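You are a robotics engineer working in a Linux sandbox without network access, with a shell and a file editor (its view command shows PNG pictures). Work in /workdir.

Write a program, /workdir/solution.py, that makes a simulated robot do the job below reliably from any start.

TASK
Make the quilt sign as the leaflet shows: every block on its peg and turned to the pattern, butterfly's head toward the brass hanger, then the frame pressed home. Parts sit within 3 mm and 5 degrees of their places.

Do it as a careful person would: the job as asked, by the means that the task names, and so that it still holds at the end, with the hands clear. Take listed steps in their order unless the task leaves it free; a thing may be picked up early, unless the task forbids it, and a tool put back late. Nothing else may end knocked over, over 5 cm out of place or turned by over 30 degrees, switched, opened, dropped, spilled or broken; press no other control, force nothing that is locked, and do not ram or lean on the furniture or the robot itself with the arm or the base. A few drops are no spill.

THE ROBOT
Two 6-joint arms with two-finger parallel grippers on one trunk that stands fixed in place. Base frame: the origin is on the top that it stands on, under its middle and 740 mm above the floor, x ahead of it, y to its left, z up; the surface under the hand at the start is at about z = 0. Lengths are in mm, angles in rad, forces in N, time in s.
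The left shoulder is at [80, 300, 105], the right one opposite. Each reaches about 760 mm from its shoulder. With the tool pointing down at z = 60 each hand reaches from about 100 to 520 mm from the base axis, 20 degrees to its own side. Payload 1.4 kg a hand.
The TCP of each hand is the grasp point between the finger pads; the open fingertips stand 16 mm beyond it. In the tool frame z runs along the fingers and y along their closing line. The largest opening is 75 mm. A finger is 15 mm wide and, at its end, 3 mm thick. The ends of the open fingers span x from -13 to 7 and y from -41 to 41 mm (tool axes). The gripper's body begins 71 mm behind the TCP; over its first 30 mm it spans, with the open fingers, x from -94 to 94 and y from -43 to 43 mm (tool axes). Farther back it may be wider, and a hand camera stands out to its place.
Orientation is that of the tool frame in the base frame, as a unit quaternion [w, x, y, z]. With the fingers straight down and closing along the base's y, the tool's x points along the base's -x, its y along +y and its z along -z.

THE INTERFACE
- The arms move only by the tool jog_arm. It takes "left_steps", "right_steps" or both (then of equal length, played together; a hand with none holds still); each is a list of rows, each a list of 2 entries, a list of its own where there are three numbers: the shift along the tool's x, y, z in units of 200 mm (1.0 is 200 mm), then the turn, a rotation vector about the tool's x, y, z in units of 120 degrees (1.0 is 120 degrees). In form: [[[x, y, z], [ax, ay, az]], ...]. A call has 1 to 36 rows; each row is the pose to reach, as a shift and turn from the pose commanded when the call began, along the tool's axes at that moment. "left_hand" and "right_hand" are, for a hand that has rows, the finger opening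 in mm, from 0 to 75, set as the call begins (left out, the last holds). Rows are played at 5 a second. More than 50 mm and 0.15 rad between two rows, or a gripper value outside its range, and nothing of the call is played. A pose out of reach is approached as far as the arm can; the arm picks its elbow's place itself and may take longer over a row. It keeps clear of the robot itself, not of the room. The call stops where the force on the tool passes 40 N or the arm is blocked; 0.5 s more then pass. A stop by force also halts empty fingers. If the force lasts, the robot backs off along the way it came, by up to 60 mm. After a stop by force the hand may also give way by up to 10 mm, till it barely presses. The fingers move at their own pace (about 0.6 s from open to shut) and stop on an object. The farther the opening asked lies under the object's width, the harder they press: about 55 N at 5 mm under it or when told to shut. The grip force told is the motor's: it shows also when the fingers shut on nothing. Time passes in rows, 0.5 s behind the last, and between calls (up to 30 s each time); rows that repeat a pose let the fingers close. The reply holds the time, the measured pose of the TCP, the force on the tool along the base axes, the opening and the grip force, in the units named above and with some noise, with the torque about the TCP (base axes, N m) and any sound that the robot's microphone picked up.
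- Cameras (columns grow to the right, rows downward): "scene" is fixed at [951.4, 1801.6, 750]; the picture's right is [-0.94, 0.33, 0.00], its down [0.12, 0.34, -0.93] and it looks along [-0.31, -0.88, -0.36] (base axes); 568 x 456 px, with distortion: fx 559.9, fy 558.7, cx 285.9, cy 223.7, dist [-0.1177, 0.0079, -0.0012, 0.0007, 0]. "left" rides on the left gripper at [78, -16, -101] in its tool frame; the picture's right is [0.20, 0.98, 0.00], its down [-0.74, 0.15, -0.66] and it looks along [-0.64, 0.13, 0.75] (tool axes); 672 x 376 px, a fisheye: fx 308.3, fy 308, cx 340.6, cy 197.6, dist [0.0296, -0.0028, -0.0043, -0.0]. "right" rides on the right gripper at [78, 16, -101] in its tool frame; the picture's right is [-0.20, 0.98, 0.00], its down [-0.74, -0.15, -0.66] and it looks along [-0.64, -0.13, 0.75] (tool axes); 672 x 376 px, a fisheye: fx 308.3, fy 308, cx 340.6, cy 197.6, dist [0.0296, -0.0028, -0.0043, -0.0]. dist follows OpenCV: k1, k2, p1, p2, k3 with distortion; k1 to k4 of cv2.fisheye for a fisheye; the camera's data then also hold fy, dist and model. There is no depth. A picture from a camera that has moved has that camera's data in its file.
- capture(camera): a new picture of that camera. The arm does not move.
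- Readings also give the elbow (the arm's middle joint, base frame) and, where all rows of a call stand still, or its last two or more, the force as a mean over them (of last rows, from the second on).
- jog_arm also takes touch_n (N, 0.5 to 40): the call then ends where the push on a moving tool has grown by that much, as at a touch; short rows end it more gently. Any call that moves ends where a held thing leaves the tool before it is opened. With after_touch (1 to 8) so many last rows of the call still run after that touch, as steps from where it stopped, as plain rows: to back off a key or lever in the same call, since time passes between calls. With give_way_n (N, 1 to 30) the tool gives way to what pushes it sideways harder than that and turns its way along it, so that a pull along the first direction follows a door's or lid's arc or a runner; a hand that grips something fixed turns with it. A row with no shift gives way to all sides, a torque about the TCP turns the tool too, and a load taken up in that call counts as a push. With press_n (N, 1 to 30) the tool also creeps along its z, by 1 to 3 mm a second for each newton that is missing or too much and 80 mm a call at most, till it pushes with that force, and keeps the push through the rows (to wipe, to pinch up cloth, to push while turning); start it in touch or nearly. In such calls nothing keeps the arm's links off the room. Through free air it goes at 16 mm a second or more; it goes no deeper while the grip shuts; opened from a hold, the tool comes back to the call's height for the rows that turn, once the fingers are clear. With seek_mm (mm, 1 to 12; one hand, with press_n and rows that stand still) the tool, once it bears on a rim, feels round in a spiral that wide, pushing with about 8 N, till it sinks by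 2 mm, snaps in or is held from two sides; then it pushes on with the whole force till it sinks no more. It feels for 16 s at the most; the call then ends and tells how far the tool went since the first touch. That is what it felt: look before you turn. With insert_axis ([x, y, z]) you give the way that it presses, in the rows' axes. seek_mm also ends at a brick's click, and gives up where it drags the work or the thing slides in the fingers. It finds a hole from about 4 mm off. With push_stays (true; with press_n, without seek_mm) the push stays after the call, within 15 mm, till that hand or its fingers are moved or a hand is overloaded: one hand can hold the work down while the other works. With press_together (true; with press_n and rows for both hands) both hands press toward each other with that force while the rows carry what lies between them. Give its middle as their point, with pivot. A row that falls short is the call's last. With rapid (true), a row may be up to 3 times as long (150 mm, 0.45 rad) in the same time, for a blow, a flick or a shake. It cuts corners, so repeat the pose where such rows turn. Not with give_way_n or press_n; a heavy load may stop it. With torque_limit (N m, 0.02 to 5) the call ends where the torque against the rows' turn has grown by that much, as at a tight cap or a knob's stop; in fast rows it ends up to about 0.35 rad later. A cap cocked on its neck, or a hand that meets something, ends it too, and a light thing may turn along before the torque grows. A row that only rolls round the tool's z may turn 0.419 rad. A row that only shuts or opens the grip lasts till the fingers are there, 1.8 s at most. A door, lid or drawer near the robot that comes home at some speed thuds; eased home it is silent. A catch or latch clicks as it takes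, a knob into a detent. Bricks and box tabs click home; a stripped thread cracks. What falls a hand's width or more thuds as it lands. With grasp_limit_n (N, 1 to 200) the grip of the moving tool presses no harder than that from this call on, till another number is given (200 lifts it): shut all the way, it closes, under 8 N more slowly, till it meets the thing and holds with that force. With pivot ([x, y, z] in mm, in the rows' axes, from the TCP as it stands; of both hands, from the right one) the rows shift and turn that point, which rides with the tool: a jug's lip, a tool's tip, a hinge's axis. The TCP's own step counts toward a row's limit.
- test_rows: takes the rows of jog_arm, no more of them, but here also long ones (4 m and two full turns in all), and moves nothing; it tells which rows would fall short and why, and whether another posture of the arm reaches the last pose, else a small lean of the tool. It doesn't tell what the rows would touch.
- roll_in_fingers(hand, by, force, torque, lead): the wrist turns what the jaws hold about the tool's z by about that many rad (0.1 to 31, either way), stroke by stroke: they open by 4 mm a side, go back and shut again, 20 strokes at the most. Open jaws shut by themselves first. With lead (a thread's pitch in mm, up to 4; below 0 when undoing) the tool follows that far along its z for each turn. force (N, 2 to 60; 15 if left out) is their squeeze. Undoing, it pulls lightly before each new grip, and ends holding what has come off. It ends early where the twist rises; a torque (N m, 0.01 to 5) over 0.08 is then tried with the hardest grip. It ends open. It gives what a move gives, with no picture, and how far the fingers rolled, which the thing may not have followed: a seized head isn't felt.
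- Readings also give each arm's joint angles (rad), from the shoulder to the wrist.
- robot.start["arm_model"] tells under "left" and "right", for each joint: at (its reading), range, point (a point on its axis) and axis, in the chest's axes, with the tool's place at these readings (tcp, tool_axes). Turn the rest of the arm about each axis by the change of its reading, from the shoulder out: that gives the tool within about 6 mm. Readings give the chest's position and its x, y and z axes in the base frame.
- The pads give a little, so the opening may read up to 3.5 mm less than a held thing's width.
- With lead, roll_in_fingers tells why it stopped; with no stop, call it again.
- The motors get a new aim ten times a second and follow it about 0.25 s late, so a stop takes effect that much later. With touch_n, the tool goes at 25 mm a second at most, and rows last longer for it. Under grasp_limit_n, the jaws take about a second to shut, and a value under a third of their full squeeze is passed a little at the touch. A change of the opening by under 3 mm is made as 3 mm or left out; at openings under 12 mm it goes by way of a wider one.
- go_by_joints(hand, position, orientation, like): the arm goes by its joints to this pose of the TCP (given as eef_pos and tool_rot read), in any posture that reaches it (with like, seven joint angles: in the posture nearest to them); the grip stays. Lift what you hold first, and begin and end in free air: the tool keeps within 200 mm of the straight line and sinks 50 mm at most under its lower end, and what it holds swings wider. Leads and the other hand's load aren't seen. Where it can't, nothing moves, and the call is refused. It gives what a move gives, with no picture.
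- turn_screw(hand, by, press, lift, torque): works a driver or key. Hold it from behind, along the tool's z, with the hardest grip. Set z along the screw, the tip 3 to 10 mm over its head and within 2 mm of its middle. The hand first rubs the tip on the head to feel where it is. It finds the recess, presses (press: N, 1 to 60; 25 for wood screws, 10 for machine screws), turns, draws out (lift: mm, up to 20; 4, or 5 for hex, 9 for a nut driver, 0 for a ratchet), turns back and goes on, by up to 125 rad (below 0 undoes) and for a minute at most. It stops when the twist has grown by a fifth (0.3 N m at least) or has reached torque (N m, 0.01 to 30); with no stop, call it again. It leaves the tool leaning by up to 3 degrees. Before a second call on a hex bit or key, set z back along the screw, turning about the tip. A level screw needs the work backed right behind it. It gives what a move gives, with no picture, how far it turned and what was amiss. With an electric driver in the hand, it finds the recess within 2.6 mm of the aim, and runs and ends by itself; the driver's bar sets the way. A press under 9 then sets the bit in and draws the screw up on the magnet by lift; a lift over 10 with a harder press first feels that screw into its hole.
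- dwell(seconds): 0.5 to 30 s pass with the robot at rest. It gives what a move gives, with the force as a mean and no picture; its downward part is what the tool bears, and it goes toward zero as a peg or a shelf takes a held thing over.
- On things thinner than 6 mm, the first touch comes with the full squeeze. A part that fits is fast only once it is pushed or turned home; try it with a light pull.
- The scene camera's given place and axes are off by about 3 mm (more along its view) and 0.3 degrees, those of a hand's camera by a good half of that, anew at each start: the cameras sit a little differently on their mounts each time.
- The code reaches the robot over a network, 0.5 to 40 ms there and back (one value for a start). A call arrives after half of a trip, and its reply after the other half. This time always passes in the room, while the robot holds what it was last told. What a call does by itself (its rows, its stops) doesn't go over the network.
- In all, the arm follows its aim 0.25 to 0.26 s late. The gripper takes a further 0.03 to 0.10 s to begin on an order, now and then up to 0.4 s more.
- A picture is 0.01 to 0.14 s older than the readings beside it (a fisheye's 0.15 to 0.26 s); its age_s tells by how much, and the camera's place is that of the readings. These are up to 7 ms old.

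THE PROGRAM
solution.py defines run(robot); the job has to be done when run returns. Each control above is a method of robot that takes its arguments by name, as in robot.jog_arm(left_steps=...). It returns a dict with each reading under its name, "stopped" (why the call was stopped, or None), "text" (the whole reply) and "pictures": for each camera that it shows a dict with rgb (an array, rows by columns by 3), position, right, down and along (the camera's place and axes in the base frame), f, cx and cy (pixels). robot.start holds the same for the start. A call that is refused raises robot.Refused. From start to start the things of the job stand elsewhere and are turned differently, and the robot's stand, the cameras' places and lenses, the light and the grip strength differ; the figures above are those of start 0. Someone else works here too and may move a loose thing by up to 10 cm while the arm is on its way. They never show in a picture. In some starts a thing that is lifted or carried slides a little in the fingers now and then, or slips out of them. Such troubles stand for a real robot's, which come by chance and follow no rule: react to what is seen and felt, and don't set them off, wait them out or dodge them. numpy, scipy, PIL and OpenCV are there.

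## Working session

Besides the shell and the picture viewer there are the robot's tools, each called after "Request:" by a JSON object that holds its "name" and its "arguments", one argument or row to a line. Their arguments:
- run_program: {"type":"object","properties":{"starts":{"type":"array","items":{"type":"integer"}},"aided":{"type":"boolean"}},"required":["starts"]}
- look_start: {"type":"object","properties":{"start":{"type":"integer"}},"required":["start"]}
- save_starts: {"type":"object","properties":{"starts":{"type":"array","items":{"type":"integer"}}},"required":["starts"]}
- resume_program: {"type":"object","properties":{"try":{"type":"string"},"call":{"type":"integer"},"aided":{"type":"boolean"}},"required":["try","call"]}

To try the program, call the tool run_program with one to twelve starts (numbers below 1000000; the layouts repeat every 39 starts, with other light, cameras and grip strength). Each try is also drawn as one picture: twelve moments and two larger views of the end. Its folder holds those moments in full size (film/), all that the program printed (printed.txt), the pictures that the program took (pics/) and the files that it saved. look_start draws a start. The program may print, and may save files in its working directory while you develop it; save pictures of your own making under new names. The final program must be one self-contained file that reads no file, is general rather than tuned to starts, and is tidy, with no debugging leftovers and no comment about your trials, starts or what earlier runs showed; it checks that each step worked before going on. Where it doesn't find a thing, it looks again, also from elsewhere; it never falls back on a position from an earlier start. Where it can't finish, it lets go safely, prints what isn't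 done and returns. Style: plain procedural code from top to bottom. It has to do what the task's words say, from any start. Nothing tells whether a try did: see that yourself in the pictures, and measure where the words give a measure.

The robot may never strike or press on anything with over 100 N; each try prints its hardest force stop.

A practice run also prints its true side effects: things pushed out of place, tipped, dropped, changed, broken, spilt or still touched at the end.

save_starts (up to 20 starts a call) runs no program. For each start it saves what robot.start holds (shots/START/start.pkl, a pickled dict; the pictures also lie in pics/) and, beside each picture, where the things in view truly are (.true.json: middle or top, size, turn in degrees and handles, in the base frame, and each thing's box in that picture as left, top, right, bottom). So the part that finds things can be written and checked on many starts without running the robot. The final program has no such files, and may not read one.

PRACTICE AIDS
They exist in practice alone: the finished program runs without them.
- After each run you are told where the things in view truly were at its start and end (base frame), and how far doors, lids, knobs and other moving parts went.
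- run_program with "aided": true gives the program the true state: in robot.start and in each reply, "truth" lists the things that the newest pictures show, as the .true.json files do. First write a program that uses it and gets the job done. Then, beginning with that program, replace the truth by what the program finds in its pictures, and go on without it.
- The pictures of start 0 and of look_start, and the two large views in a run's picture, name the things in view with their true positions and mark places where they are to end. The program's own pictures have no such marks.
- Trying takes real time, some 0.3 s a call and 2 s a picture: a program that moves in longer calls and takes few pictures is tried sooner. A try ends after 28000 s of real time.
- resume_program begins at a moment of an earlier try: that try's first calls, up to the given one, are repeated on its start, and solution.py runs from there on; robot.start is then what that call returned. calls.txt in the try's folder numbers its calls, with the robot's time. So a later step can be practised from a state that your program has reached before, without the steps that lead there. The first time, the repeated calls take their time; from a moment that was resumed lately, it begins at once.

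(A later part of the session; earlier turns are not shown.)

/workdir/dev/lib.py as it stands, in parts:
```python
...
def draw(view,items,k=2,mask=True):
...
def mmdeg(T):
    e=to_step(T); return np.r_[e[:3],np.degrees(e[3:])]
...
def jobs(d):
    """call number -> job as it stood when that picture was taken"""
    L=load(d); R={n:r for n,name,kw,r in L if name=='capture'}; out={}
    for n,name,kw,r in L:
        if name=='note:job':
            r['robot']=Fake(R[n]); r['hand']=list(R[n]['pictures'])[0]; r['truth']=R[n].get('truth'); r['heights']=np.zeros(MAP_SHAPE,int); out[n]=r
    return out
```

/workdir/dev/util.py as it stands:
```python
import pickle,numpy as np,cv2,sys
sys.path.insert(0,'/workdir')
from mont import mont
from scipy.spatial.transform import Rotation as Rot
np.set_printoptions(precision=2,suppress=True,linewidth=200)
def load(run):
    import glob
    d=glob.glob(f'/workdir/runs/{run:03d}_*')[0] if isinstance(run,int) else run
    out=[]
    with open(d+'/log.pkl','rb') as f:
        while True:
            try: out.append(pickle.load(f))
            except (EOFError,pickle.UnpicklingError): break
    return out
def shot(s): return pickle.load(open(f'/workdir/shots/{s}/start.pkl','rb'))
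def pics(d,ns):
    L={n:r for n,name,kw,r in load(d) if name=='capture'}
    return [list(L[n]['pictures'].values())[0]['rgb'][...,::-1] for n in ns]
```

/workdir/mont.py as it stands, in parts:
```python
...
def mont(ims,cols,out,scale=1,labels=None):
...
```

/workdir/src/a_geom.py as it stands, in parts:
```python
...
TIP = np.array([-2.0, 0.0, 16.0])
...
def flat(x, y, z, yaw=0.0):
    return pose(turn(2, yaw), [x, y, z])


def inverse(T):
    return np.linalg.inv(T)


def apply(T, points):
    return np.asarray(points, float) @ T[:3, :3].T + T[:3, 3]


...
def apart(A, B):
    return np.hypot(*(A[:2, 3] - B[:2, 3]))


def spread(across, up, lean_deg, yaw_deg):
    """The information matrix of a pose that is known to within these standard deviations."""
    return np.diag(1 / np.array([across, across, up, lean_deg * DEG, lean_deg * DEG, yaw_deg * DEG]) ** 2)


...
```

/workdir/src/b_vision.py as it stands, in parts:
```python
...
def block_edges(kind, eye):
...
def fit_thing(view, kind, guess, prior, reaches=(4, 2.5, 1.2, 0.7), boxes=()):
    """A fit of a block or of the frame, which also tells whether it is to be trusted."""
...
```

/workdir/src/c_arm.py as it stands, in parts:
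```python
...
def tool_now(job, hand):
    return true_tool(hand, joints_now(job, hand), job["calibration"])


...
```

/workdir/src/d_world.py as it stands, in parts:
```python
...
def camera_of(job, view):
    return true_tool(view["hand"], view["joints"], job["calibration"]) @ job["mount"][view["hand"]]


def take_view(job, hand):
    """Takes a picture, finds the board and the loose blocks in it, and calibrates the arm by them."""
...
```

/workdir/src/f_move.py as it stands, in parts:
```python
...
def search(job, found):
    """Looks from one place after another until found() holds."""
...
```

Request:
{"name": "run_program", "arguments": {
  "starts": [0,1,4,7],
  "aided": true
}}

```text
start 0: the program ran to its end; ended at 1354 s after 630 calls; force stops 0; side effects: none; picture: runs/013_start0/film.png
truly, at the start (base frame, mm): blue quilt block middle [269.0, 356.0, 10.0], turned -164.0 degrees; red quilt block middle [396.0, 350.0, 10.0], turned 106.0 degrees; green quilt block middle [601.0, 285.0, 10.0], turned -148.0 degrees; red quilt block middle [85.0, 94.0, 10.0], turned -2.0 degrees; butterfly block middle [455.0, 459.0, 10.0], turned 55.0 degrees; red quilt block middle [364.0, -226.0, 10.0], turned 65.0 degrees; green quilt block middle [174.0, -35.0, 10.0], turned -100.0 degrees; red quilt block middle [475.0, 305.0, 10.0], turned -60.0 degrees; blue quilt block middle [430.0, 192.0, 10.0], turned 26.0 degrees; quilt sign frame middle [472.0, -86.0, 17.0], turned -142.0 degrees; red enamel paint can middle [304.0, -346.0, 37.0], turned -136.0 degrees; quilt sign board middle [298.0, 127.0, 14.0], turned -135.0 degrees; blue enamel paint can middle [223.0, -400.0, 37.0], turned -148.0 degrees; green enamel paint can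 middle [173.0, -484.0, 37.0], turned -119.0 degrees; daisy spinner leaflet middle [743.0, -319.0, 133.0], turned 45.0 degrees; quilt sign leaflet middle [792.0, 160.0, 133.0], turned -140.0 degrees
truly, at the end (base frame, mm): blue quilt block middle [217.0, 138.0, 27.0], turned 135.0 degrees; red quilt block middle [321.0, 103.0, 27.0], turned 45.0 degrees; green quilt block middle [287.0, 69.0, 27.0], turned -135.0 degrees; red quilt block middle [252.0, 104.0, 27.0], turned -45.0 degrees; butterfly block middle [287.0, 138.0, 27.0], turned -135.0 degrees; red quilt block middle [252.0, 173.0, 27.0], turned -135.0 degrees; green quilt block middle [287.0, 207.0, 27.0], turned 45.0 degrees; red quilt block middle [321.0, 173.0, 27.0], turned 135.0 degrees; blue quilt block middle [356.0, 139.0, 27.0], turned -45.0 degrees; quilt sign frame middle [286.0, 138.0, 30.0], turned -135.0 degrees; blue enamel paint can middle [223.0, -400.0, 37.0], turned -148.0 degrees; red enamel paint can middle [304.0, -346.0, 37.0], turned -136.0 degrees; green enamel paint can middle [173.0, -484.0, 37.0], turned -119.0 degrees; clay pot middle [297.0, -693.0, 55.0], turned 45.0 degrees; quilt sign board middle [298.0, 127.0, 14.0], turned -135.0 degrees
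The quilt sign is made.

start 1: the program ran to its end; ended at 1230 s after 546 calls; force stops 0; side effects: none; picture: runs/013_start1/film.png
truly, at the start (base frame, mm): blue quilt block middle [391.0, 281.0, 10.0], turned 176.0 degrees; red quilt block middle [257.0, 352.0, 10.0], turned -2.0 degrees; green quilt block middle [515.0, 440.0, 10.0], turned 58.0 degrees; red quilt block middle [313.0, -209.0, 10.0], turned -149.0 degrees; butterfly block middle [340.0, 428.0, 10.0], turned -49.0 degrees; red quilt block middle [82.0, 69.0, 10.0], turned 32.0 degrees; green quilt block middle [154.0, -82.0, 10.0], turned 157.0 degrees; red quilt block middle [486.0, 204.0, 10.0], turned -122.0 degrees; blue quilt block middle [599.0, 347.0, 10.0], turned 69.0 degrees; quilt sign frame middle [545.0, -61.0, 17.0], turned 131.0 degrees; red enamel paint can middle [304.0, -346.0, 37.0], turned -136.0 degrees; quilt sign board middle [298.0, 127.0, 14.0], turned -135.0 degrees; blue enamel paint can middle [223.0, -400.0, 37.0], turned -148.0 degrees; green enamel paint can middle [173.0, -484.0, 37.0], turned -119.0 degrees; daisy spinner leaflet middle [743.0, -319.0, 133.0], turned 45.0 degrees; quilt sign leaflet middle [784.0, 164.0, 133.0], turned -135.0 degrees
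truly, at the end (base frame, mm): blue quilt block middle [355.0, 137.0, 27.0], turned -45.0 degrees; red quilt block middle [320.0, 104.0, 27.0], turned 45.0 degrees; green quilt block middle [286.0, 207.0, 27.0], turned 45.0 degrees; red quilt block middle [251.0, 103.0, 27.0], turned -44.0 degrees; butterfly block middle [286.0, 138.0, 27.0], turned -135.0 degrees; red quilt block middle [251.0, 173.0, 27.0], turned -135.0 degrees; green quilt block middle [286.0, 69.0, 27.0], turned -135.0 degrees; red quilt block middle [320.0, 172.0, 27.0], turned 135.0 degrees; blue quilt block middle [217.0, 138.0, 27.0], turned 135.0 degrees; quilt sign frame middle [286.0, 138.0, 30.0], turned -135.0 degrees; blue enamel paint can middle [223.0, -400.0, 37.0], turned -148.0 degrees; red enamel paint can middle [304.0, -346.0, 37.0], turned -136.0 degrees; green enamel paint can middle [173.0, -484.0, 37.0], turned -119.0 degrees; clay pot middle [297.0, -693.0, 55.0], turned 45.0 degrees; quilt sign board middle [297.0, 127.0, 14.0], turned -135.0 degrees
The quilt sign is made.

start 4: the program ran to its end; ended at 941 s after 427 calls; force stops 0; side effects: none; picture: runs/013_start4/film.png
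truly, at the start (base frame, mm): blue quilt block middle [278.0, 269.0, 10.0], turned -86.0 degrees; red quilt block middle [237.0, 58.0, 10.0], turned -175.0 degrees; green quilt block middle [157.0, 89.0, 10.0], turned 56.0 degrees; red quilt block middle [584.0, -342.0, 10.0], turned 56.0 degrees; butterfly block middle [321.0, 137.0, 10.0], turned 131.0 degrees; red quilt block middle [287.0, -432.0, 10.0], turned -62.0 degrees; green quilt block middle [632.0, -244.0, 10.0], turned -8.0 degrees; red quilt block middle [397.0, 37.0, 10.0], turned -91.0 degrees; blue quilt block middle [228.0, 185.0, 10.0], turned -131.0 degrees; quilt sign frame middle [570.0, -59.0, 17.0], turned -9.0 degrees; quilt sign leaflet middle [606.0, 306.0, 133.0], turned -93.0 degrees; quilt sign board middle [321.0, -100.0, 14.0], turned -90.0 degrees; red enamel paint can middle [660.0, -430.0, 37.0], turned -91.0 degrees; blue enamel paint can middle [640.0, -525.0, 37.0], turned -103.0 degrees; green enamel paint can middle [665.0, -620.0, 37.0], turned -74.0 degrees
truly, at the end (base frame, mm): blue quilt block middle [278.0, 269.0, 10.0], turned -86.0 degrees; red quilt block middle [354.0, -100.0, 27.0], turned 90.0 degrees; green quilt block middle [354.0, -150.0, 27.0], turned -90.0 degrees; red quilt block middle [584.0, -342.0, 10.0], turned 56.0 degrees; butterfly block middle [305.0, -100.0, 27.0], turned -90.0 degrees; red quilt block middle [305.0, -150.0, 27.0], turned 0.0 degrees; green quilt block middle [666.0, -316.0, 10.0], turned -5.0 degrees; red quilt block middle [305.0, -52.0, 27.0], turned 179.0 degrees; blue quilt block middle [354.0, -52.0, 27.0], turned 0.0 degrees; quilt sign frame middle [570.0, -59.0, 17.0], turned -9.0 degrees; quilt sign board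 middle [321.0, -100.0, 14.0], turned -90.0 degrees; quilt sign leaflet middle [606.0, 306.0, 133.0], turned -93.0 degrees
Not done: the green block of row 3, column 1 and all steps after it.

start 7: the program ran to its end; ended at 1074 s after 477 calls; force stops 0; side effects: none; picture: runs/013_start7/film.png
truly, at the start (base frame, mm): blue quilt block middle [492.0, 293.0, 10.0], turned 136.0 degrees; red quilt block middle [565.0, 235.0, 10.0], turned 17.0 degrees; green quilt block middle [434.0, 588.0, 10.0], turned 4.0 degrees; red quilt block middle [255.0, -53.0, 10.0], turned -149.0 degrees; butterfly block middle [252.0, 354.0, 10.0], turned -30.0 degrees; red quilt block middle [287.0, 51.0, 10.0], turned 98.0 degrees; green quilt block middle [335.0, -175.0, 10.0], turned 6.0 degrees; red quilt block middle [676.0, 316.0, 10.0], turned -179.0 degrees; blue quilt block middle [505.0, 526.0, 10.0], turned 107.0 degrees; quilt sign frame middle [481.0, -43.0, 17.0], turned 146.0 degrees; red enamel paint can middle [375.0, -276.0, 37.0], turned -136.0 degrees; blue enamel paint can middle [293.0, -329.0, 37.0], turned -148.0 degrees; green enamel paint can middle [244.0, -414.0, 37.0], turned -119.0 degrees; clay pot middle [368.0, -622.0, 55.0], turned 45.0 degrees; daisy spinner leaflet middle [814.0, -248.0, 133.0], turned 45.0 degrees
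truly, at the end (base frame, mm): blue quilt block middle [426.0, 209.0, 27.0], turned -47.0 degrees; red quilt block middle [322.0, 174.0, 27.0], turned -45.0 degrees; green quilt block middle [357.0, 140.0, 27.0], turned -135.0 degrees; red quilt block middle [391.0, 244.0, 27.0], turned 135.0 degrees; butterfly block middle [357.0, 209.0, 27.0], turned -135.0 degrees; red quilt block middle [392.0, 174.0, 27.0], turned 45.0 degrees; green quilt block middle [357.0, 278.0, 27.0], turned 45.0 degrees; red quilt block middle [323.0, 244.0, 27.0], turned -135.0 degrees; blue quilt block middle [288.0, 209.0, 27.0], turned 135.0 degrees; quilt sign frame middle [357.0, 209.0, 30.0], turned 45.0 degrees; green enamel paint can middle [244.0, -414.0, 37.0], turned -119.0 degrees; blue enamel paint can middle [293.0, -329.0, 37.0], turned -148.0 degrees; red enamel paint can middle [375.0, -276.0, 37.0], turned -136.0 degrees; clay pot middle [368.0, -622.0, 55.0], turned 45.0 degrees; quilt sign board middle [369.0, 198.0, 14.0], turned -135.0 degrees
The quilt sign is made.
```

```bash
cd /workdir && cat > dev/dig.py <<'E'
import sys,re,glob
for d in sys.argv[1:]:
  for dd in sorted(glob.glob('/workdir/runs/'+d+'*')):
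    print('==',dd.split('/')[-1]); line=''
    for l in open(dd+'/notes.txt'):
        w=l.split(); n=w[0]; tag=w[1]
        if tag=='PLAN':
            print(line); m=re.match(r'\d+ PLAN (\(.*?\) )?(\w+) (\w+) (\w+) (\S+) \[(.*?)\] \[(.*?)\] (\S+)',l)
            line=f"{n} {m[1] or ''}{m[2][:5]} {m[3][0]}{float(m[8]):.0f}{'' if m[4]=='True' else '>'} c{m[5]} {[round(float(x)) for x in m[6].split()]}:"
        elif tag=='pregrasp': line+=' p'
        elif tag=='grip': line+='' if ' True ' in l else f' GRIP?{n}'
        elif tag=='above': line+=' a'
        elif tag=='lowered': line+=' L'+str(round(float(re.findall(r'\[(.*?)\]',l)[0].split()[2])))
        elif tag=='check': line+=' ck'
        elif tag=='fingers': line+=' f'+str(round(float(re.search(r'gap (\S+)',l)[1])))
        elif tag in('LOST',): line+=f' LOST{n}'
        elif tag=='PRESS': print(line); line=f'{n} PRESS'
        elif tag=='frame': line+=' fr'+w[2]
        elif tag.isupper() and tag!='DUMP': line+=f' {tag}@{n}'
        if 'STOP' in l: line+=f' STOP{n}'
        if 'heard' in l: line+=' '+re.search(r'heard: ([^\']*)',l)[1][:12]+f'@{n}'
        if 'out of reach' in l: line+=f' SHORT{n}'
    print(line)
E
python3 dev/dig.py 013
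```

```text
== 013_start0

19 (-1, 1) blue l0 c0.5 [432, 193]: p f47 a L3 f57 ck
39 (0, 1) red l0 c0.9 [397, 351]: p f47 a L6 f57 ck
56 (1, 1) green l0 c0.7 [173, -43]: f72
64 (1, 1) green l30> c7.3 [604, 285]: p p f47 f72
84 (1, 1) green l0 c1.2 [500, 199]: p f47 a L6 f57 ck
101 (-1, 0) red l0 c1.3 [476, 304]: p f47 a a a L5 f57 ck
122 (0, 0) butte l0 c3.2 [455, 460]: p f47 a L7 f57 ck
140 (1, 0) red l0 c0.8 [85, 92]: p f47 a a a a a f72
167 (1, 0) red l0 c0.7 [150, 23]: p f47 a a a a a f72
194 (1, 0) red l0 c0.7 [150, 24]: p f47 a a a a a f72
223 (1, 0) red l0 c0.6 [150, 26]: p f47 a a a a a f72
252 (1, 0) red l0 c0.7 [150, 25]: p f47 a a a a a f72
280 (1, 0) red l0 c0.7 [149, 24]: p f47 a a a L6 f57 ck f72 ck
308 (-1, -1) green l0 c5.0 [86, -61]: p p f47 a a a a a f72
338 (-1, -1) green l0 c1.4 [98, -74]: p p f47 a a a a a f72
368 (-1, -1) green l0 c1.4 [99, -76]: p f47 a a a a a f72
396 (-1, -1) green l0 c1.4 [98, -75]: p p f47 a a a a L8 f57 ck
423 (0, -1) red r0> c5.8 [362, -225]: p f47 f72
439 (0, -1) red l0 c0.9 [223, -78]: p p f47 a L8 f57 ck f72 ck
465 (1, -1) blue l0 c0.8 [268, 357]: p f47 a a a a a f72
492 (1, -1) blue l0 c0.9 [347, 350]: p f47 a a L10 a a a f72
523 (1, -1) blue l0 c0.9 [350, 352]: p f47 a a a a a L8 f57 ck
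548 frame r0 c1.7 [473, -85]: p f22 GRIP?562 a f44
572 frame r0 c1.6 [250, -178]: p f22 GRIP?585 a f44
594 frame r0 c1.6 [251, -174]: p p f22 a GRIP?611 L23 GRIP?613 L12 f36 fr0.89
616 PRESS snap@624 fr0.92
== 013_start1

19 (-1, 1) blue l0 c1.0 [392, 282]: p f47 a L0 f57 ck
37 (0, 1) red l0 c1.2 [256, 353]: p f47 a a a L1 f57 ck
59 (1, 1) green l0 c0.8 [150, -84]:
61 (1, 1) green l0 c0.6 [177, -29]: p f47 a L7 f57 ck
80 (-1, 0) red l0 c1.5 [486, 205]: p f47 a L1 f57 ck
98 (0, 0) butte l0 c1.1 [341, 427]: p f47 a L6 f57 ck
116 (1, 0) red r10 c4.7 [311, -210]: p f47 a L10 L10 a a a a f72
150 (1, 0) red r0 c3.6 [399, -175]: p f47 a a a a a f72
182 (1, 0) red r0 c3.7 [399, -176]: p f47 a a a a a f72
212 (1, 0) red r0 c3.6 [398, -177]: p p f47 a a a a a f72
245 (1, 0) red r0 c3.7 [398, -176]: p f47 a L8 f57 ck
262 (-1, -1) green l10 c5.6 [517, 437]: p p f47 a a a a a f72
296 (-1, -1) green l10 c4.3 [503, 452]: p f47 a a a a a f72
325 (-1, -1) green l10 c4.3 [504, 450]: p p f47 a a a a a f72
357 (-1, -1) green l10 c4.3 [502, 451]: p p f47 a a a a a L1 f57 ck
386 (0, -1) red l10 c4.5 [81, 70]: p f47 a L8 f57 ck
405 (1, -1) blue l30> c7.3 [600, 346]: p p p f47 f72
427 (1, -1) blue l0 c1.3 [477, 274]: p f47 a a a a a f72
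457 (1, -1) blue l0 c1.3 [475, 275]: p f47 a L7 f57 ck
474 frame r0 c1.9 [545, -63]: p f44
486 frame r10 c2.5 [545, -62]: p p f22 STOP501 f44
511 frame r0 c1.5 [324, -173]: p f22 a L20 L11 f36 fr0.9
531 PRESS snap@540 fr0.91
== 013_start4

19 (-1, 1) blue l0> c6.6 [226, 186]: p f47 f72
35 (-1, 1) blue r0 c1.1 [124, -51]: p p f47 a L2 f57 ck
55 (0, 1) red r0 c0.9 [238, 58]: p p f47 a a a a a f72
89 (0, 1) red r0 c1.0 [125, -2]: p f47 a a a a a f72
117 (0, 1) red r0 c1.0 [123, -1]: p f47 a a a a a L11 f72
151 (0, 1) red r0 c1.0 [124, -2]: p p f47 a a a a a L4 f57 ck
178 (1, 1) green r0 c1.3 [156, 91]: p f47 a L8 f57 ck
196 (-1, 0) red l0 c3.2 [397, 37]: p f47 a a L7 f57 ck
219 (0, 0) butte l0 c3.7 [320, 138]: p f47 a L6 f57 ck
239 (1, 0) red r0 c1.2 [284, -432]: p f47 a a a a a f72
270 (1, 0) red r0 c1.1 [273, -425]: p f47 a a a a a L7 f57 ck f72 ck
303 (-1, -1) green r30> c7.3 [632, -246]: f72
316 (-1, -1) green r38> c9.9 [668, -317]: f72
326 (-1, -1) green r38> c11.9 [669, -318]: f72
334 (-1, -1) green r38> c11.9 [668, -317]: f72
342 (-1, -1) green r38> c12.9 [668, -318]: f72
352 (-1, -1) green r38> c14.9 [668, -316]: f72
361 (-1, -1) green r38> c14.9 [668, -316]: f72
371 (-1, -1) green r38> c15.9 [668, -317]: f72
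383 (-1, -1) green r41> c16.3 [668, -317]: f72
395 (-1, -1) green r38> c17.9 [668, -318]: f72
407 (-1, -1) green r38> c17.9 [668, -317]: f72
417 (-1, -1) green r38> c18.9 [668, -318]: f72
== 013_start7

19 (-1, 1) blue l0 c3.2 [489, 294]: p f47 a L3 f57 ck
39 (0, 1) red l0 c0.8 [286, 55]: p p f47 a a L8 f57 ck
64 (1, 1) green l0 c3.9 [431, 590]: p f47 a L4 f57 ck
85 (-1, 0) red l0 c1.5 [254, -54]: p p f47 a L0 f57 ck
105 (0, 0) butte l0 c0.8 [252, 354]: p f47 a L6 f57 ck
123 (1, 0) red l0 c2.8 [564, 237]: p f47 a a a a a f72
151 (1, 0) red l0 c1.3 [525, 326]: p p p f47 a a a a a f72
188 (1, 0) red l0 c1.3 [523, 325]: p f47 a a a a a f72
219 (1, 0) red l0 c1.3 [525, 327]: p f47 a a a a a f72
249 (1, 0) red l0 c1.3 [525, 326]: p f47 a a a a a f72
280 (1, 0) red l0 c1.3 [523, 326]: p f47 a a a a L6 f57 ck f72 ck
312 (-1, -1) green r0> c5.8 [337, -176]: p p f47 f72
330 (-1, -1) green l0 c1.3 [277, -75]: p p f47 a a a a L1 f57 ck
357 (0, -1) red l38> c9.6 [677, 316]: p p f47 f72
379 (0, -1) red l0 c0.9 [477, 373]: p p f47 a L9 L8 f57 ck
403 (1, -1) blue l0 c3.6 [505, 526]: p f47 a a a a L7 f57 ck
428 frame l0 c1.4 [483, -44]: p p p f44
443 frame l0 c1.6 [482, -42]: p f22 a L18 L7 f36 fr0.93
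463 PRESS snap@471 fr0.93
```

```bash
cd /workdir && sed -n '/^140 PLAN/,/^167 PLAN/p' runs/013_start0/notes.txt | cut -c1-150 | head -40; grep above runs/013_start4/notes.txt | head -12; sed -n '/^56 PLAN/,/^64 PLAN/p' runs/013_start0/notes.txt | cut -c1-150;  sed -n '/^303 PLAN/,/^326 PLAN/p' runs/013_start4/notes.txt | cut -c1-150
```

```text
140 PLAN (1, 0) red left True 0.8 [84.9 91.8] [252. 102.1] 0.0
140  way cost 3.0
141 travel l t 299.7 tip [85.9 92.9 71.1] err [1. 1. 0.1] 0.7 F [-0.5, 0.3, -0.4] gap 71.9 
142  board left 0.87 154 True [3.2 0.2 -0.2 0.1 -0.4 -0.2]
143 move l t 304.4 tip [85.4 91. 32.9] err [0.4 -0.3 -1.1] 0.2 F [0.7, -0.8, -1.1] gap 71.9 
144 move l t 308.1 tip [85. 91.2 12.8] err [-0. -0. -0.2] 0.4 F [0.9, -0.8, 0.2] gap 71.9 
145  board left 1.0 17 False [0.3 0.1 0.8 -0.1 0.2 0.1]
145  pregrasp [-1.3 -0.1 -0.8] [86.5 91.5 0.5]
146 fingers l t 310.3 tip [85. 92. 12.2] err [0. 0. 0.] 0.0 F [-0.9, -0.5, 0.5] gap 47.1 
147 rise l t 311.8 tip [84. 93.3 36.8] err [-0.9 1.4 -3.4] 0.3 F [0.9, 0.0, -2.0] gap 47.1 
148  grip 1.0 52 1.0 True [1.3 -0.2 0.8 -0.9 -0.3 0.3]
148  board left 1.0 30 False [0.4 -0.3 0.9 0.2 0.3 -0.5]
148  way cost 3.5
149 travel l t 314.7 tip [245.7 102. 66.5] err [-1.9 -1. -0.8] 0.7 F [-3.1, 1.7, -0.9] gap 47.1 
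150 move l t 318.2 tip [247.6 103.4 56.1] err [-0. 0.4 -0.1] 0.2 F [-1.0, -0.2, -0.1] gap 47.1 
151  grip 0.95 50 1.0 True [-0.2 -0.1 0.3 0.1 0.5 0.3]
151  board left 0.9 184 True [-0.2 0.3 0.7 0. -0.3 0.1]
151  above (1, 0) [-5.9 -0.3] 26.173693595440113 [0.3 0.3 0. ]
152 move l t 322.4 tip [248. 103.3 56.6] err [-0.4 0.2 -0.1] 0.2 F [0.0, -0.9, -0.7] gap 47.1 
153  grip 0.95 50 1.0 True [0.1 0.1 -0.1 0.1 -0.1 -0.1]
153  board left 0.94 187 True [-0.2 -0.7 0.1 -0.2 -0.1 0. ]
153  above (1, 0) [-4.4 0.2] 27.294709404294252 [-0. -0.1 0.1]
154 move l t 326.5 tip [246.4 103.3 55. ] err [-1.1 0.1 -1.3] 0.2 F [-0.4, 1.3, -1.3] gap 47.1 
155  grip 0.95 50 1.0 True [-0.2 -0.2 0.2 -0.3 0.1 -0. ]
155  board left 0.93 185 True [-0.4 -0.5 0.2 -0.1 -0.1 0.1]
155  above (1, 0) [-6. -1.4] 25.773684450258486 [-0.3 0.1 -0.1]
156 move l t 330.5 tip [248.6 104.3 55.8] err [0.6 1. -0.4] 0.3 F [-0.3, -1.5, -0.3] gap 47.1 
157  grip 0.93 49 1.0 True [0.1 0.2 -0.2 0.3 -0.1 0.1]
157  board left 0.95 188 True [0.1 0. 0.4 0. -0.1 -0.1]
157  above (1, 0) [-5.3 1.7] 26.29057468043186 [0.3 0.3 0.2]
158 move l t 334.6 tip [247.8 103.1 55.7] err [0.2 0.1 -0.7] 0.1 F [-1.1, -0.6, -0.9] gap 47.1 
159  grip 0.95 50 1.0 True [0. 0. -0.1 0. 0. 0. ]
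159  board left 0.94 189 True [-0.2 -0.2 0.2 -0.1 -0. -0. ]
159  above (1, 0) [-4.8 -0. ] 26.38244356738238 [0. 0. 0.1]
160 rise l t 336.8 tip [247.4 103.3 81.1] err [-0.4 0.4 -4.5] 0.5 F [-0.4, -0.5, -2.0] gap 47.1 
160  way cost 3.3
161 travel l t 339.4 tip [148.9 27.4 42.6] err [0. 2.3 0.5] 0.5 F [1.2, -0.7, 1.1] gap 47.1 
162  grip 0.97 50 1.0 True [0.1 0. 0. -0.1 -0.4 -0.3]
162  board left 0.94 86 True [2.4 1.1 -0.2 0. -0.3 -0.2]
163 move l t 343.7 tip [147.6 27. 20.9] err [-1.3 2. -0.2] 0.3 F [-1.1, 2.2, -1.3] gap 47.1 
49  above (-1, 1) [-0.8 1.4] 24.026256694936563 [0. 0.7 0.3]
71  above (0, 1) [-5.6 1. ] 27.33802320909058 [-0.6 -0.2 0.5]
74  above (0, 1) [-6.1 0. ] 25.690033619124677 [0.2 0.1 -0.1]
76  above (0, 1) [-5.8 0.3] 27.38444329751718 [0.1 0.5 -0.1]
78  above (0, 1) [-4.8 -0. ] 25.94450245595843 [0.3 -0.1 -0.1]
81  above (0, 1) [-4.6 -0.9] 29.212499213521824 [-0.1 -0. -0.2]
101  above (0, 1) [-4.8 -0.8] 25.733219738705287 [-0.4 -1.1 0.7]
103  above (0, 1) [-4.6 0.2] 26.773124137028162 [0.2 -0.1 -0.1]
105  above (0, 1) [-5.6 0.8] 25.238820054191876 [0. 0.1 -0. ]
107  above (0, 1) [-5. -0.9] 26.519488404402324 [0.1 -0.2 -0.2]
109  above (0, 1) [-4. 1.8] 28.23988566575659 [-0.3 0.2 0.4]
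129  above (0, 1) [-4. 1.7] 27.19569484472612 [-0.2 -0.4 0.4]
56 PLAN (1, 1) green left True 0.7 [172.9 -43.4] [286.7 67.3] 0.0
56  way cost 1.4
57 travel l t 108.9 tip [176.1 -42.3 75. ] err [3.2 1.1 4. ] 0.5 F [0.3, 0.5, 1.0] gap 71.9 
58  board left 0.99 155 True [3.3 1.1 -1.1 0.2 -0.5 -0. ]
59 move l t 113.6 tip [175.9 -37.5 32.6] err [0.3 0.7 -1.4] 0.2 F [0.8, -3.1, -0.3] gap 71.9 
60 move l t 117.3 tip [174.7 -38.6 12.9] err [-1. -0.4 -0.1] 0.2 F [-0.5, 1.1, 0.0] gap 71.9 
61  board left 0.95 128 True [-0.2 0.4 0.6 0.1 -0.1 0. ]
62 fingers l t 118.9 tip [174.4 -38.6 12.8] err [0. 0. 0.] 0.0 F [-1.1, 2.3, 0.4] gap 71.9 
63 rise l t 121.2 tip [174.6 -38. 65.8] err [0.3 0.6 -7. ] 0.9 F [-0.2, 0.4, -1.6] gap 71.9 
64  board left 0.99 143 True [-0.3 -0.4 1.1 0. -0.1 0.1]
64 PLAN (1, 1) green left False 7.3 [603.8 285. ] [500. 200.] 29.999999999999993
303 PLAN (-1, -1) green right False 7.3 [632.1 -245.6] [475. -275.] 29.999999999999993
303  way cost 2.4
305 travel r t 679.4 tip [631.6 -241.9 70.9] err [-0.4 3.7 4.9] 1.1 F [-7.2, -1.0, -1.1] gap 72.0 
306  board right 0.0 0 False [0. 0. 0. -0. -0. 0.]
307 move r t 683.8 tip [634.4 -244.9 22.6] err [-1.5 0.9 -6.4] 0.5 F [-0.1, 0.3, -0.2] gap 72.0 
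308 move r t 687.4 tip [637.3 -246.5 35.9] err [1.3 -0.6 6.9] 0.6 F [2.6, 0.5, 0.4] gap 72.0 
309 move r t 690.9 tip [636.3 -245.4 26.3] err [0.3 0.5 -2.7] 0.3 F [0.6, 0.4, 0.7] gap 72.0 
310 move r t 694.6 tip [634.4 -246.7 6.6] err [-1.5 -0.8 -1.4] 0.5 F [-5.1, -0.3, -2.3] gap 72.0 
311 move r t 698.2 tip [636.2 -248.1 9.8] err [0.3 -2.3 1.8] 0.2 F [-3.0, 0.0, -0.5] gap 72.0 
312 move r t 701.7 tip [635. -243.2 7.4] err [-0.9 2.7 -0.6] 0.3 F [6.5, 1.0, 0.8] gap 72.0 
313  board right 0.0 0 False [0. 0. 0. 0. 0. -0.]
314 fingers r t 703.3 tip [635. -243.5 6.8] err [0. 0. 0.] 0.0 F [2.9, 0.1, 1.1] gap 72.0 
315 rise r t 705.6 tip [631. -243.2 69.2] err [-4. 0.3 2.4] 0.6 F [-5.6, -0.1, -1.8] gap 72.0 
316  board right 0.0 0 False [0. 0. 0. -0. 0. 0.]
316 PLAN (-1, -1) green right False 9.9 [668.4 -316.7] [475. -275.] 38.00000000000001
316  way cost 0.6
317 travel r t 707.7 tip [669.2 -315.3 60.4] err [0.8 1.4 -5.6] 1.0 F [5.7, 1.0, 1.2] gap 72.0 
318  board right 0.0 0 False [0. 0. 0. 0. 0. 0.]
319 move r t 712.1 tip [667.6 -317.7 25.4] err [-1.1 -0. -3.6] 0.5 F [4.3, -0.3, 0.8] gap 72.0 
320 move r t 715.6 tip [670.6 -318.3 33.8] err [1.9 -0.6 4.8] 0.5 F [2.3, 0.1, 0.9] gap 72.0 
321 move r t 719.2 tip [667.1 -317.8 19.6] err [-1.6 -0.2 -9.4] 0.8 F [5.4, 0.5, 0.3] gap 72.0 
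322 move r t 722.9 tip [667.4 -318.1 7.4] err [-1.3 -0.4 -0.6] 0.1 F [-1.2, -0.7, 0.2] gap 72.0 
323  board right 0.0 0 False [0. 0. 0. -0. 0. 0.]
324 fingers r t 724.5 tip [667.3 -318.1 6.7] err [0. 0. 0.] 0.0 F [-0.2, -0.3, -0.6] gap 72.0 
325 rise r t 726.6 tip [667.4 -318. 63.9] err [0.1 0.1 -2.8] 0.1 F [-2.0, 0.6, -2.1] gap 72.0 
326  board right 0.0 0 False [-0. 0. -0. 0. -0. 0.]
326 PLAN (-1, -1) green right False 11.9 [668.7 -317.9] [475. -275.] 38.00000000000001
```

```bash
cd /workdir/dev && cat > t_pg.py <<'E'
from lib import *
ims=[];lab=[]
for a in sys.argv[1:]:
    d,ns=a.split(':'); J=jobs('/workdir/runs/'+d)
    for n in map(int,ns.split(',')):
        job=J[n]; h=job['hand']; held=job['held'] and dict(job['held']); v=take_view(job,h); cam=camera_of(job,v)
        if held: k=held['kind']; guess=inverse(held['grip']@job['mount'][h]); prior=spread(3,3,4,4); reach=(4,2.5,1.2,0.7)
        else:
            tip=flat(*apply(tool_now(job,h),TIP)); t=min(job['loose'],key=lambda t:apart(t['pose'],tip)-(80 if t['kind']=='frame' else 0)); k=t['kind']; guess=inverse(cam)@t['pose']; prior=spread(8,1,0.5,4); reach=(8,5,2.5,1.2,0.7)
        f=fit_thing(v,k,guess,prior,reach)
        print(d,n,k,round(f['share'],2),f['count'],f.get('face'),mmdeg(inverse(guess)@f['pose']),[(g['kind'],round(g['range'])) for g in v['fits']])
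        ims.append(draw(v,[(f['pose'],frame_edges if k=='frame' else lambda e:block_edges(k,e))],2)); lab.append(f'{d[4:]}:{n}')
mont(ims,2,'/workdir/v/a.png',0.75,lab)
E
python3 t_pg.py 013_start0:61,562,611 013_start4:323 013_start1:482 013_start7:439; sed -n '/^474 PLAN/,/^511 PLAN/p' ../runs/013_start1/notes.txt | cut -c1-250 | grep -v way
```

```text
013_start0 61 green 0.0 0 0.0 [0. 0. 0. 0. 0. 0.] []
013_start0 562 frame 0.76 85 None [-0.07  0.05  0.35 -0.1  -0.08  0.11] []
013_start0 611 frame 0.66 73 None [-1.17 -0.36  0.89 -0.39  0.02 -0.14] []
013_start4 323 green 0.9 60 0.0 [-0.57 -0.16  0.57 -0.06 -0.7   0.01] [('red', 89)]
474 PLAN frame right True 1.9 [545.1 -62.8] [285.4 137. ] 0.0
475 travel l t 1058.0 tip [203. 440.5 134.7] err [1.5 -0.9 -5.3] 0.6 F [0.4, 0.9, -0.5] gap 74.8 
476 travel r t 1064.2 tip [482.4 -116.6 79. ] err [-0.6 -0.1 3. ] 0.8 F [-5.4, -2.3, -1.6] gap 44.0 
477  board right 0.9 22 False [-0. 0.8 -2.8 0.3 -0.2 -0.2]
478 move r t 1068.5 tip [484.8 -115.6 51. ] err [0.2 0.6 2. ] 0.3 F [-4.9, -2.4, -1.5] gap 44.0 
479 move r t 1072.4 tip [482.6 -117. 13. ] err [-1.9 -0.8 -5. ] 0.5 F [1.1, 1.2, -1.4] gap 44.0 
480 move r t 1076.0 tip [485.1 -116.2 18. ] err [0.6 0.1 -0. ] 0.2 F [5.8, 3.2, 1.7] gap 44.0 
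481  board right 0.0 0 False [0. 0. 0. -0. 0. 0.]
481  pregrasp [3.1 -1.1 0.5] [543.8 -61.1 -0.5]
482 move r t 1079.8 tip [482.1 -114.8 17. ] err [0.1 0.3 -0.5] 0.2 F [-2.6, -1.8, -0.5] gap 44.0 
483  board right 0.0 0 False [0. 0. 0. 0. -0. -0.]
484 fingers r t 1081.5 tip [482.1 -114.8 17. ] err [0. 0. 0.] 0.0 F [-1.7, -0.9, -1.2] gap 44.0 
485 rise r t 1083.6 tip [481.9 -115. 74. ] err [-0.1 -0.2 -2.9] 0.2 F [-1.1, -0.7, -2.1] gap 44.0 
486  board right 0.9 22 False [0. 0.7 -2. 0.1 -0.3 -0.3]
486 PLAN frame right True 2.5 [544.9 -62.4] [285.4 137. ] 10.000000000000012
487 travel r t 1089.9 tip [481. -113.6 78.8] err [-2.3 3. 2.8] 0.7 F [-5.2, -1.1, -2.6] gap 44.0 
488  board right 0.0 0 False [-0. 0. 0. -0. 0. 0.]
489 move r t 1094.2 tip [483.3 -114.4 45.7] err [-0.4 0.3 -3.3] 0.3 F [2.9, 0.8, 1.0] gap 44.0 
490 move r t 1097.7 tip [484.3 -115.3 50.4] err [0.6 -0.6 1.4] 0.4 F [3.0, 1.1, 0.6] gap 44.0 
491 move r t 1101.7 tip [483.6 -114.9 19. ] err [-0.1 -0.3 1. ] 0.2 F [-3.3, -1.1, -1.0] gap 44.0 
492  board right 0.0 0 False [0. 0. 0. -0. 0. 0.]
492  pregrasp [0.9 -0.3 1.8] [544.6 -60.6 -0.9]
493 move r t 1105.6 tip [482.1 -115.3 17.1] err [-0.6 -0.6 -0. ] 0.4 F [-0.4, 0.4, -0.5] gap 44.0 
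494  board right 0.0 0 False [0. 0. 0. -0. 0. 0.]
494  pregrasp [-1.5 0.7 0. ] [545.5 -62. -1. ]
495 fingers r t 1107.6 tip [482.1 -114.2 17.6] err [0. 0. 0.] 0.0 F [-2.7, -1.0, 0.4] gap 21.6 
496 rise r t 1109.2 tip [475.7 -116.6 39.1] err [-6.4 -2.4 -6.4] 1.9 F [-3.0, -2.3, -3.6] gap 21.6 
497  grip 0.96 90 None True [0.1 -1.9 -0.1 -0.3 -0.2 -0.2]
497  board right 0.0 0 False [-0. 0. 0. -0. -0. 0.]
499 travel r t 1115.8 tip [463. 20.4 157.8] err [120.6 -57.4 77.7] 29.0 F [14.0, -11.4, 14.4] gap 21.6 
500 move r t 1119.6 tip [469. 22.7 154.1] err [126.7 -55.1 88. ] 29.7 F [15.9, -11.6, 16.1] gap 21.6 
501 move r t 1124.2 tip [482.4 19.1 154.7] err [140. -58.7 88.6] 35.3 F [4.1, 3.3, 3.9] gap 21.6 STOP stopped in row 18 (right hand): the arm was blocked; the commanded pose is now the measured one ['stops so far: 1', 'stopped in row 18 (right hand):
502 rise r t 1126.3 tip [463.3 3. 155.1] err [-19.1 -16.1 -44.6] 5.2 F [6.3, -2.4, -1.2] gap 21.6 ['stops so far: 1']
504 travel r t 1131.7 tip [244. -217.4 44.5] err [-9. -2.6 -3.9] 2.9 F [0.1, 1.7, -1.5] gap 21.6 ['stops so far: 1']
505  grip 0.87 84 None True [0. -5.5 -1.8 -4.1 0.2 -0. ]
505  board right 0.0 0 False [0. 0. 0. -0. 0. 0.]
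506 move r t 1135.9 tip [243.5 -215.7 25. ] err [-7.4 -4.4 -4.3] 2.0 F [0.9, -0.4, -1.7] gap 21.6 ['stops so far: 1']
507 move r t 1139.5 tip [250. -211.9 29.4] err [-1. -0.6 0. ] 0.3 F [-0.9, -0.5, -2.7] gap 21.6 ['stops so far: 1']
508 move r t 1143.4 tip [249.9 -210.6 19.5] err [-1.1 0.8 1.2] 0.3 F [-0.3, 0.1, -1.7] gap 21.6 ['stops so far: 1']
509 fingers r t 1144.9 tip [251.2 -210.6 19.9] err [0. 0. 0.] 0.0 F [-1.8, 0.4, -1.3] gap 44.4 ['stops so far: 1']
510 rise r t 1147.3 tip [256.5 -208.5 80.2] err [5.3 2. 0.3] 1.1 F [-0.9, 0.3, -1.4] gap 44.4 ['stops so far: 1']
511  board right 0.0 0 False [0. 0. 0. -0. 0. -0.]
511 PLAN frame right True 1.5 [323.8 -173. ] [285.4 137. ] 0.0Traceback (most recent call last):
  File "/workdir/dev/t_pg.py", line 6, in <module>
    job=J[n]; h=job['hand']; held=job['held'] and dict(job['held']); v=take_view(job,h); cam=camera_of(job,v)
        ~^^^
KeyError: 482
```

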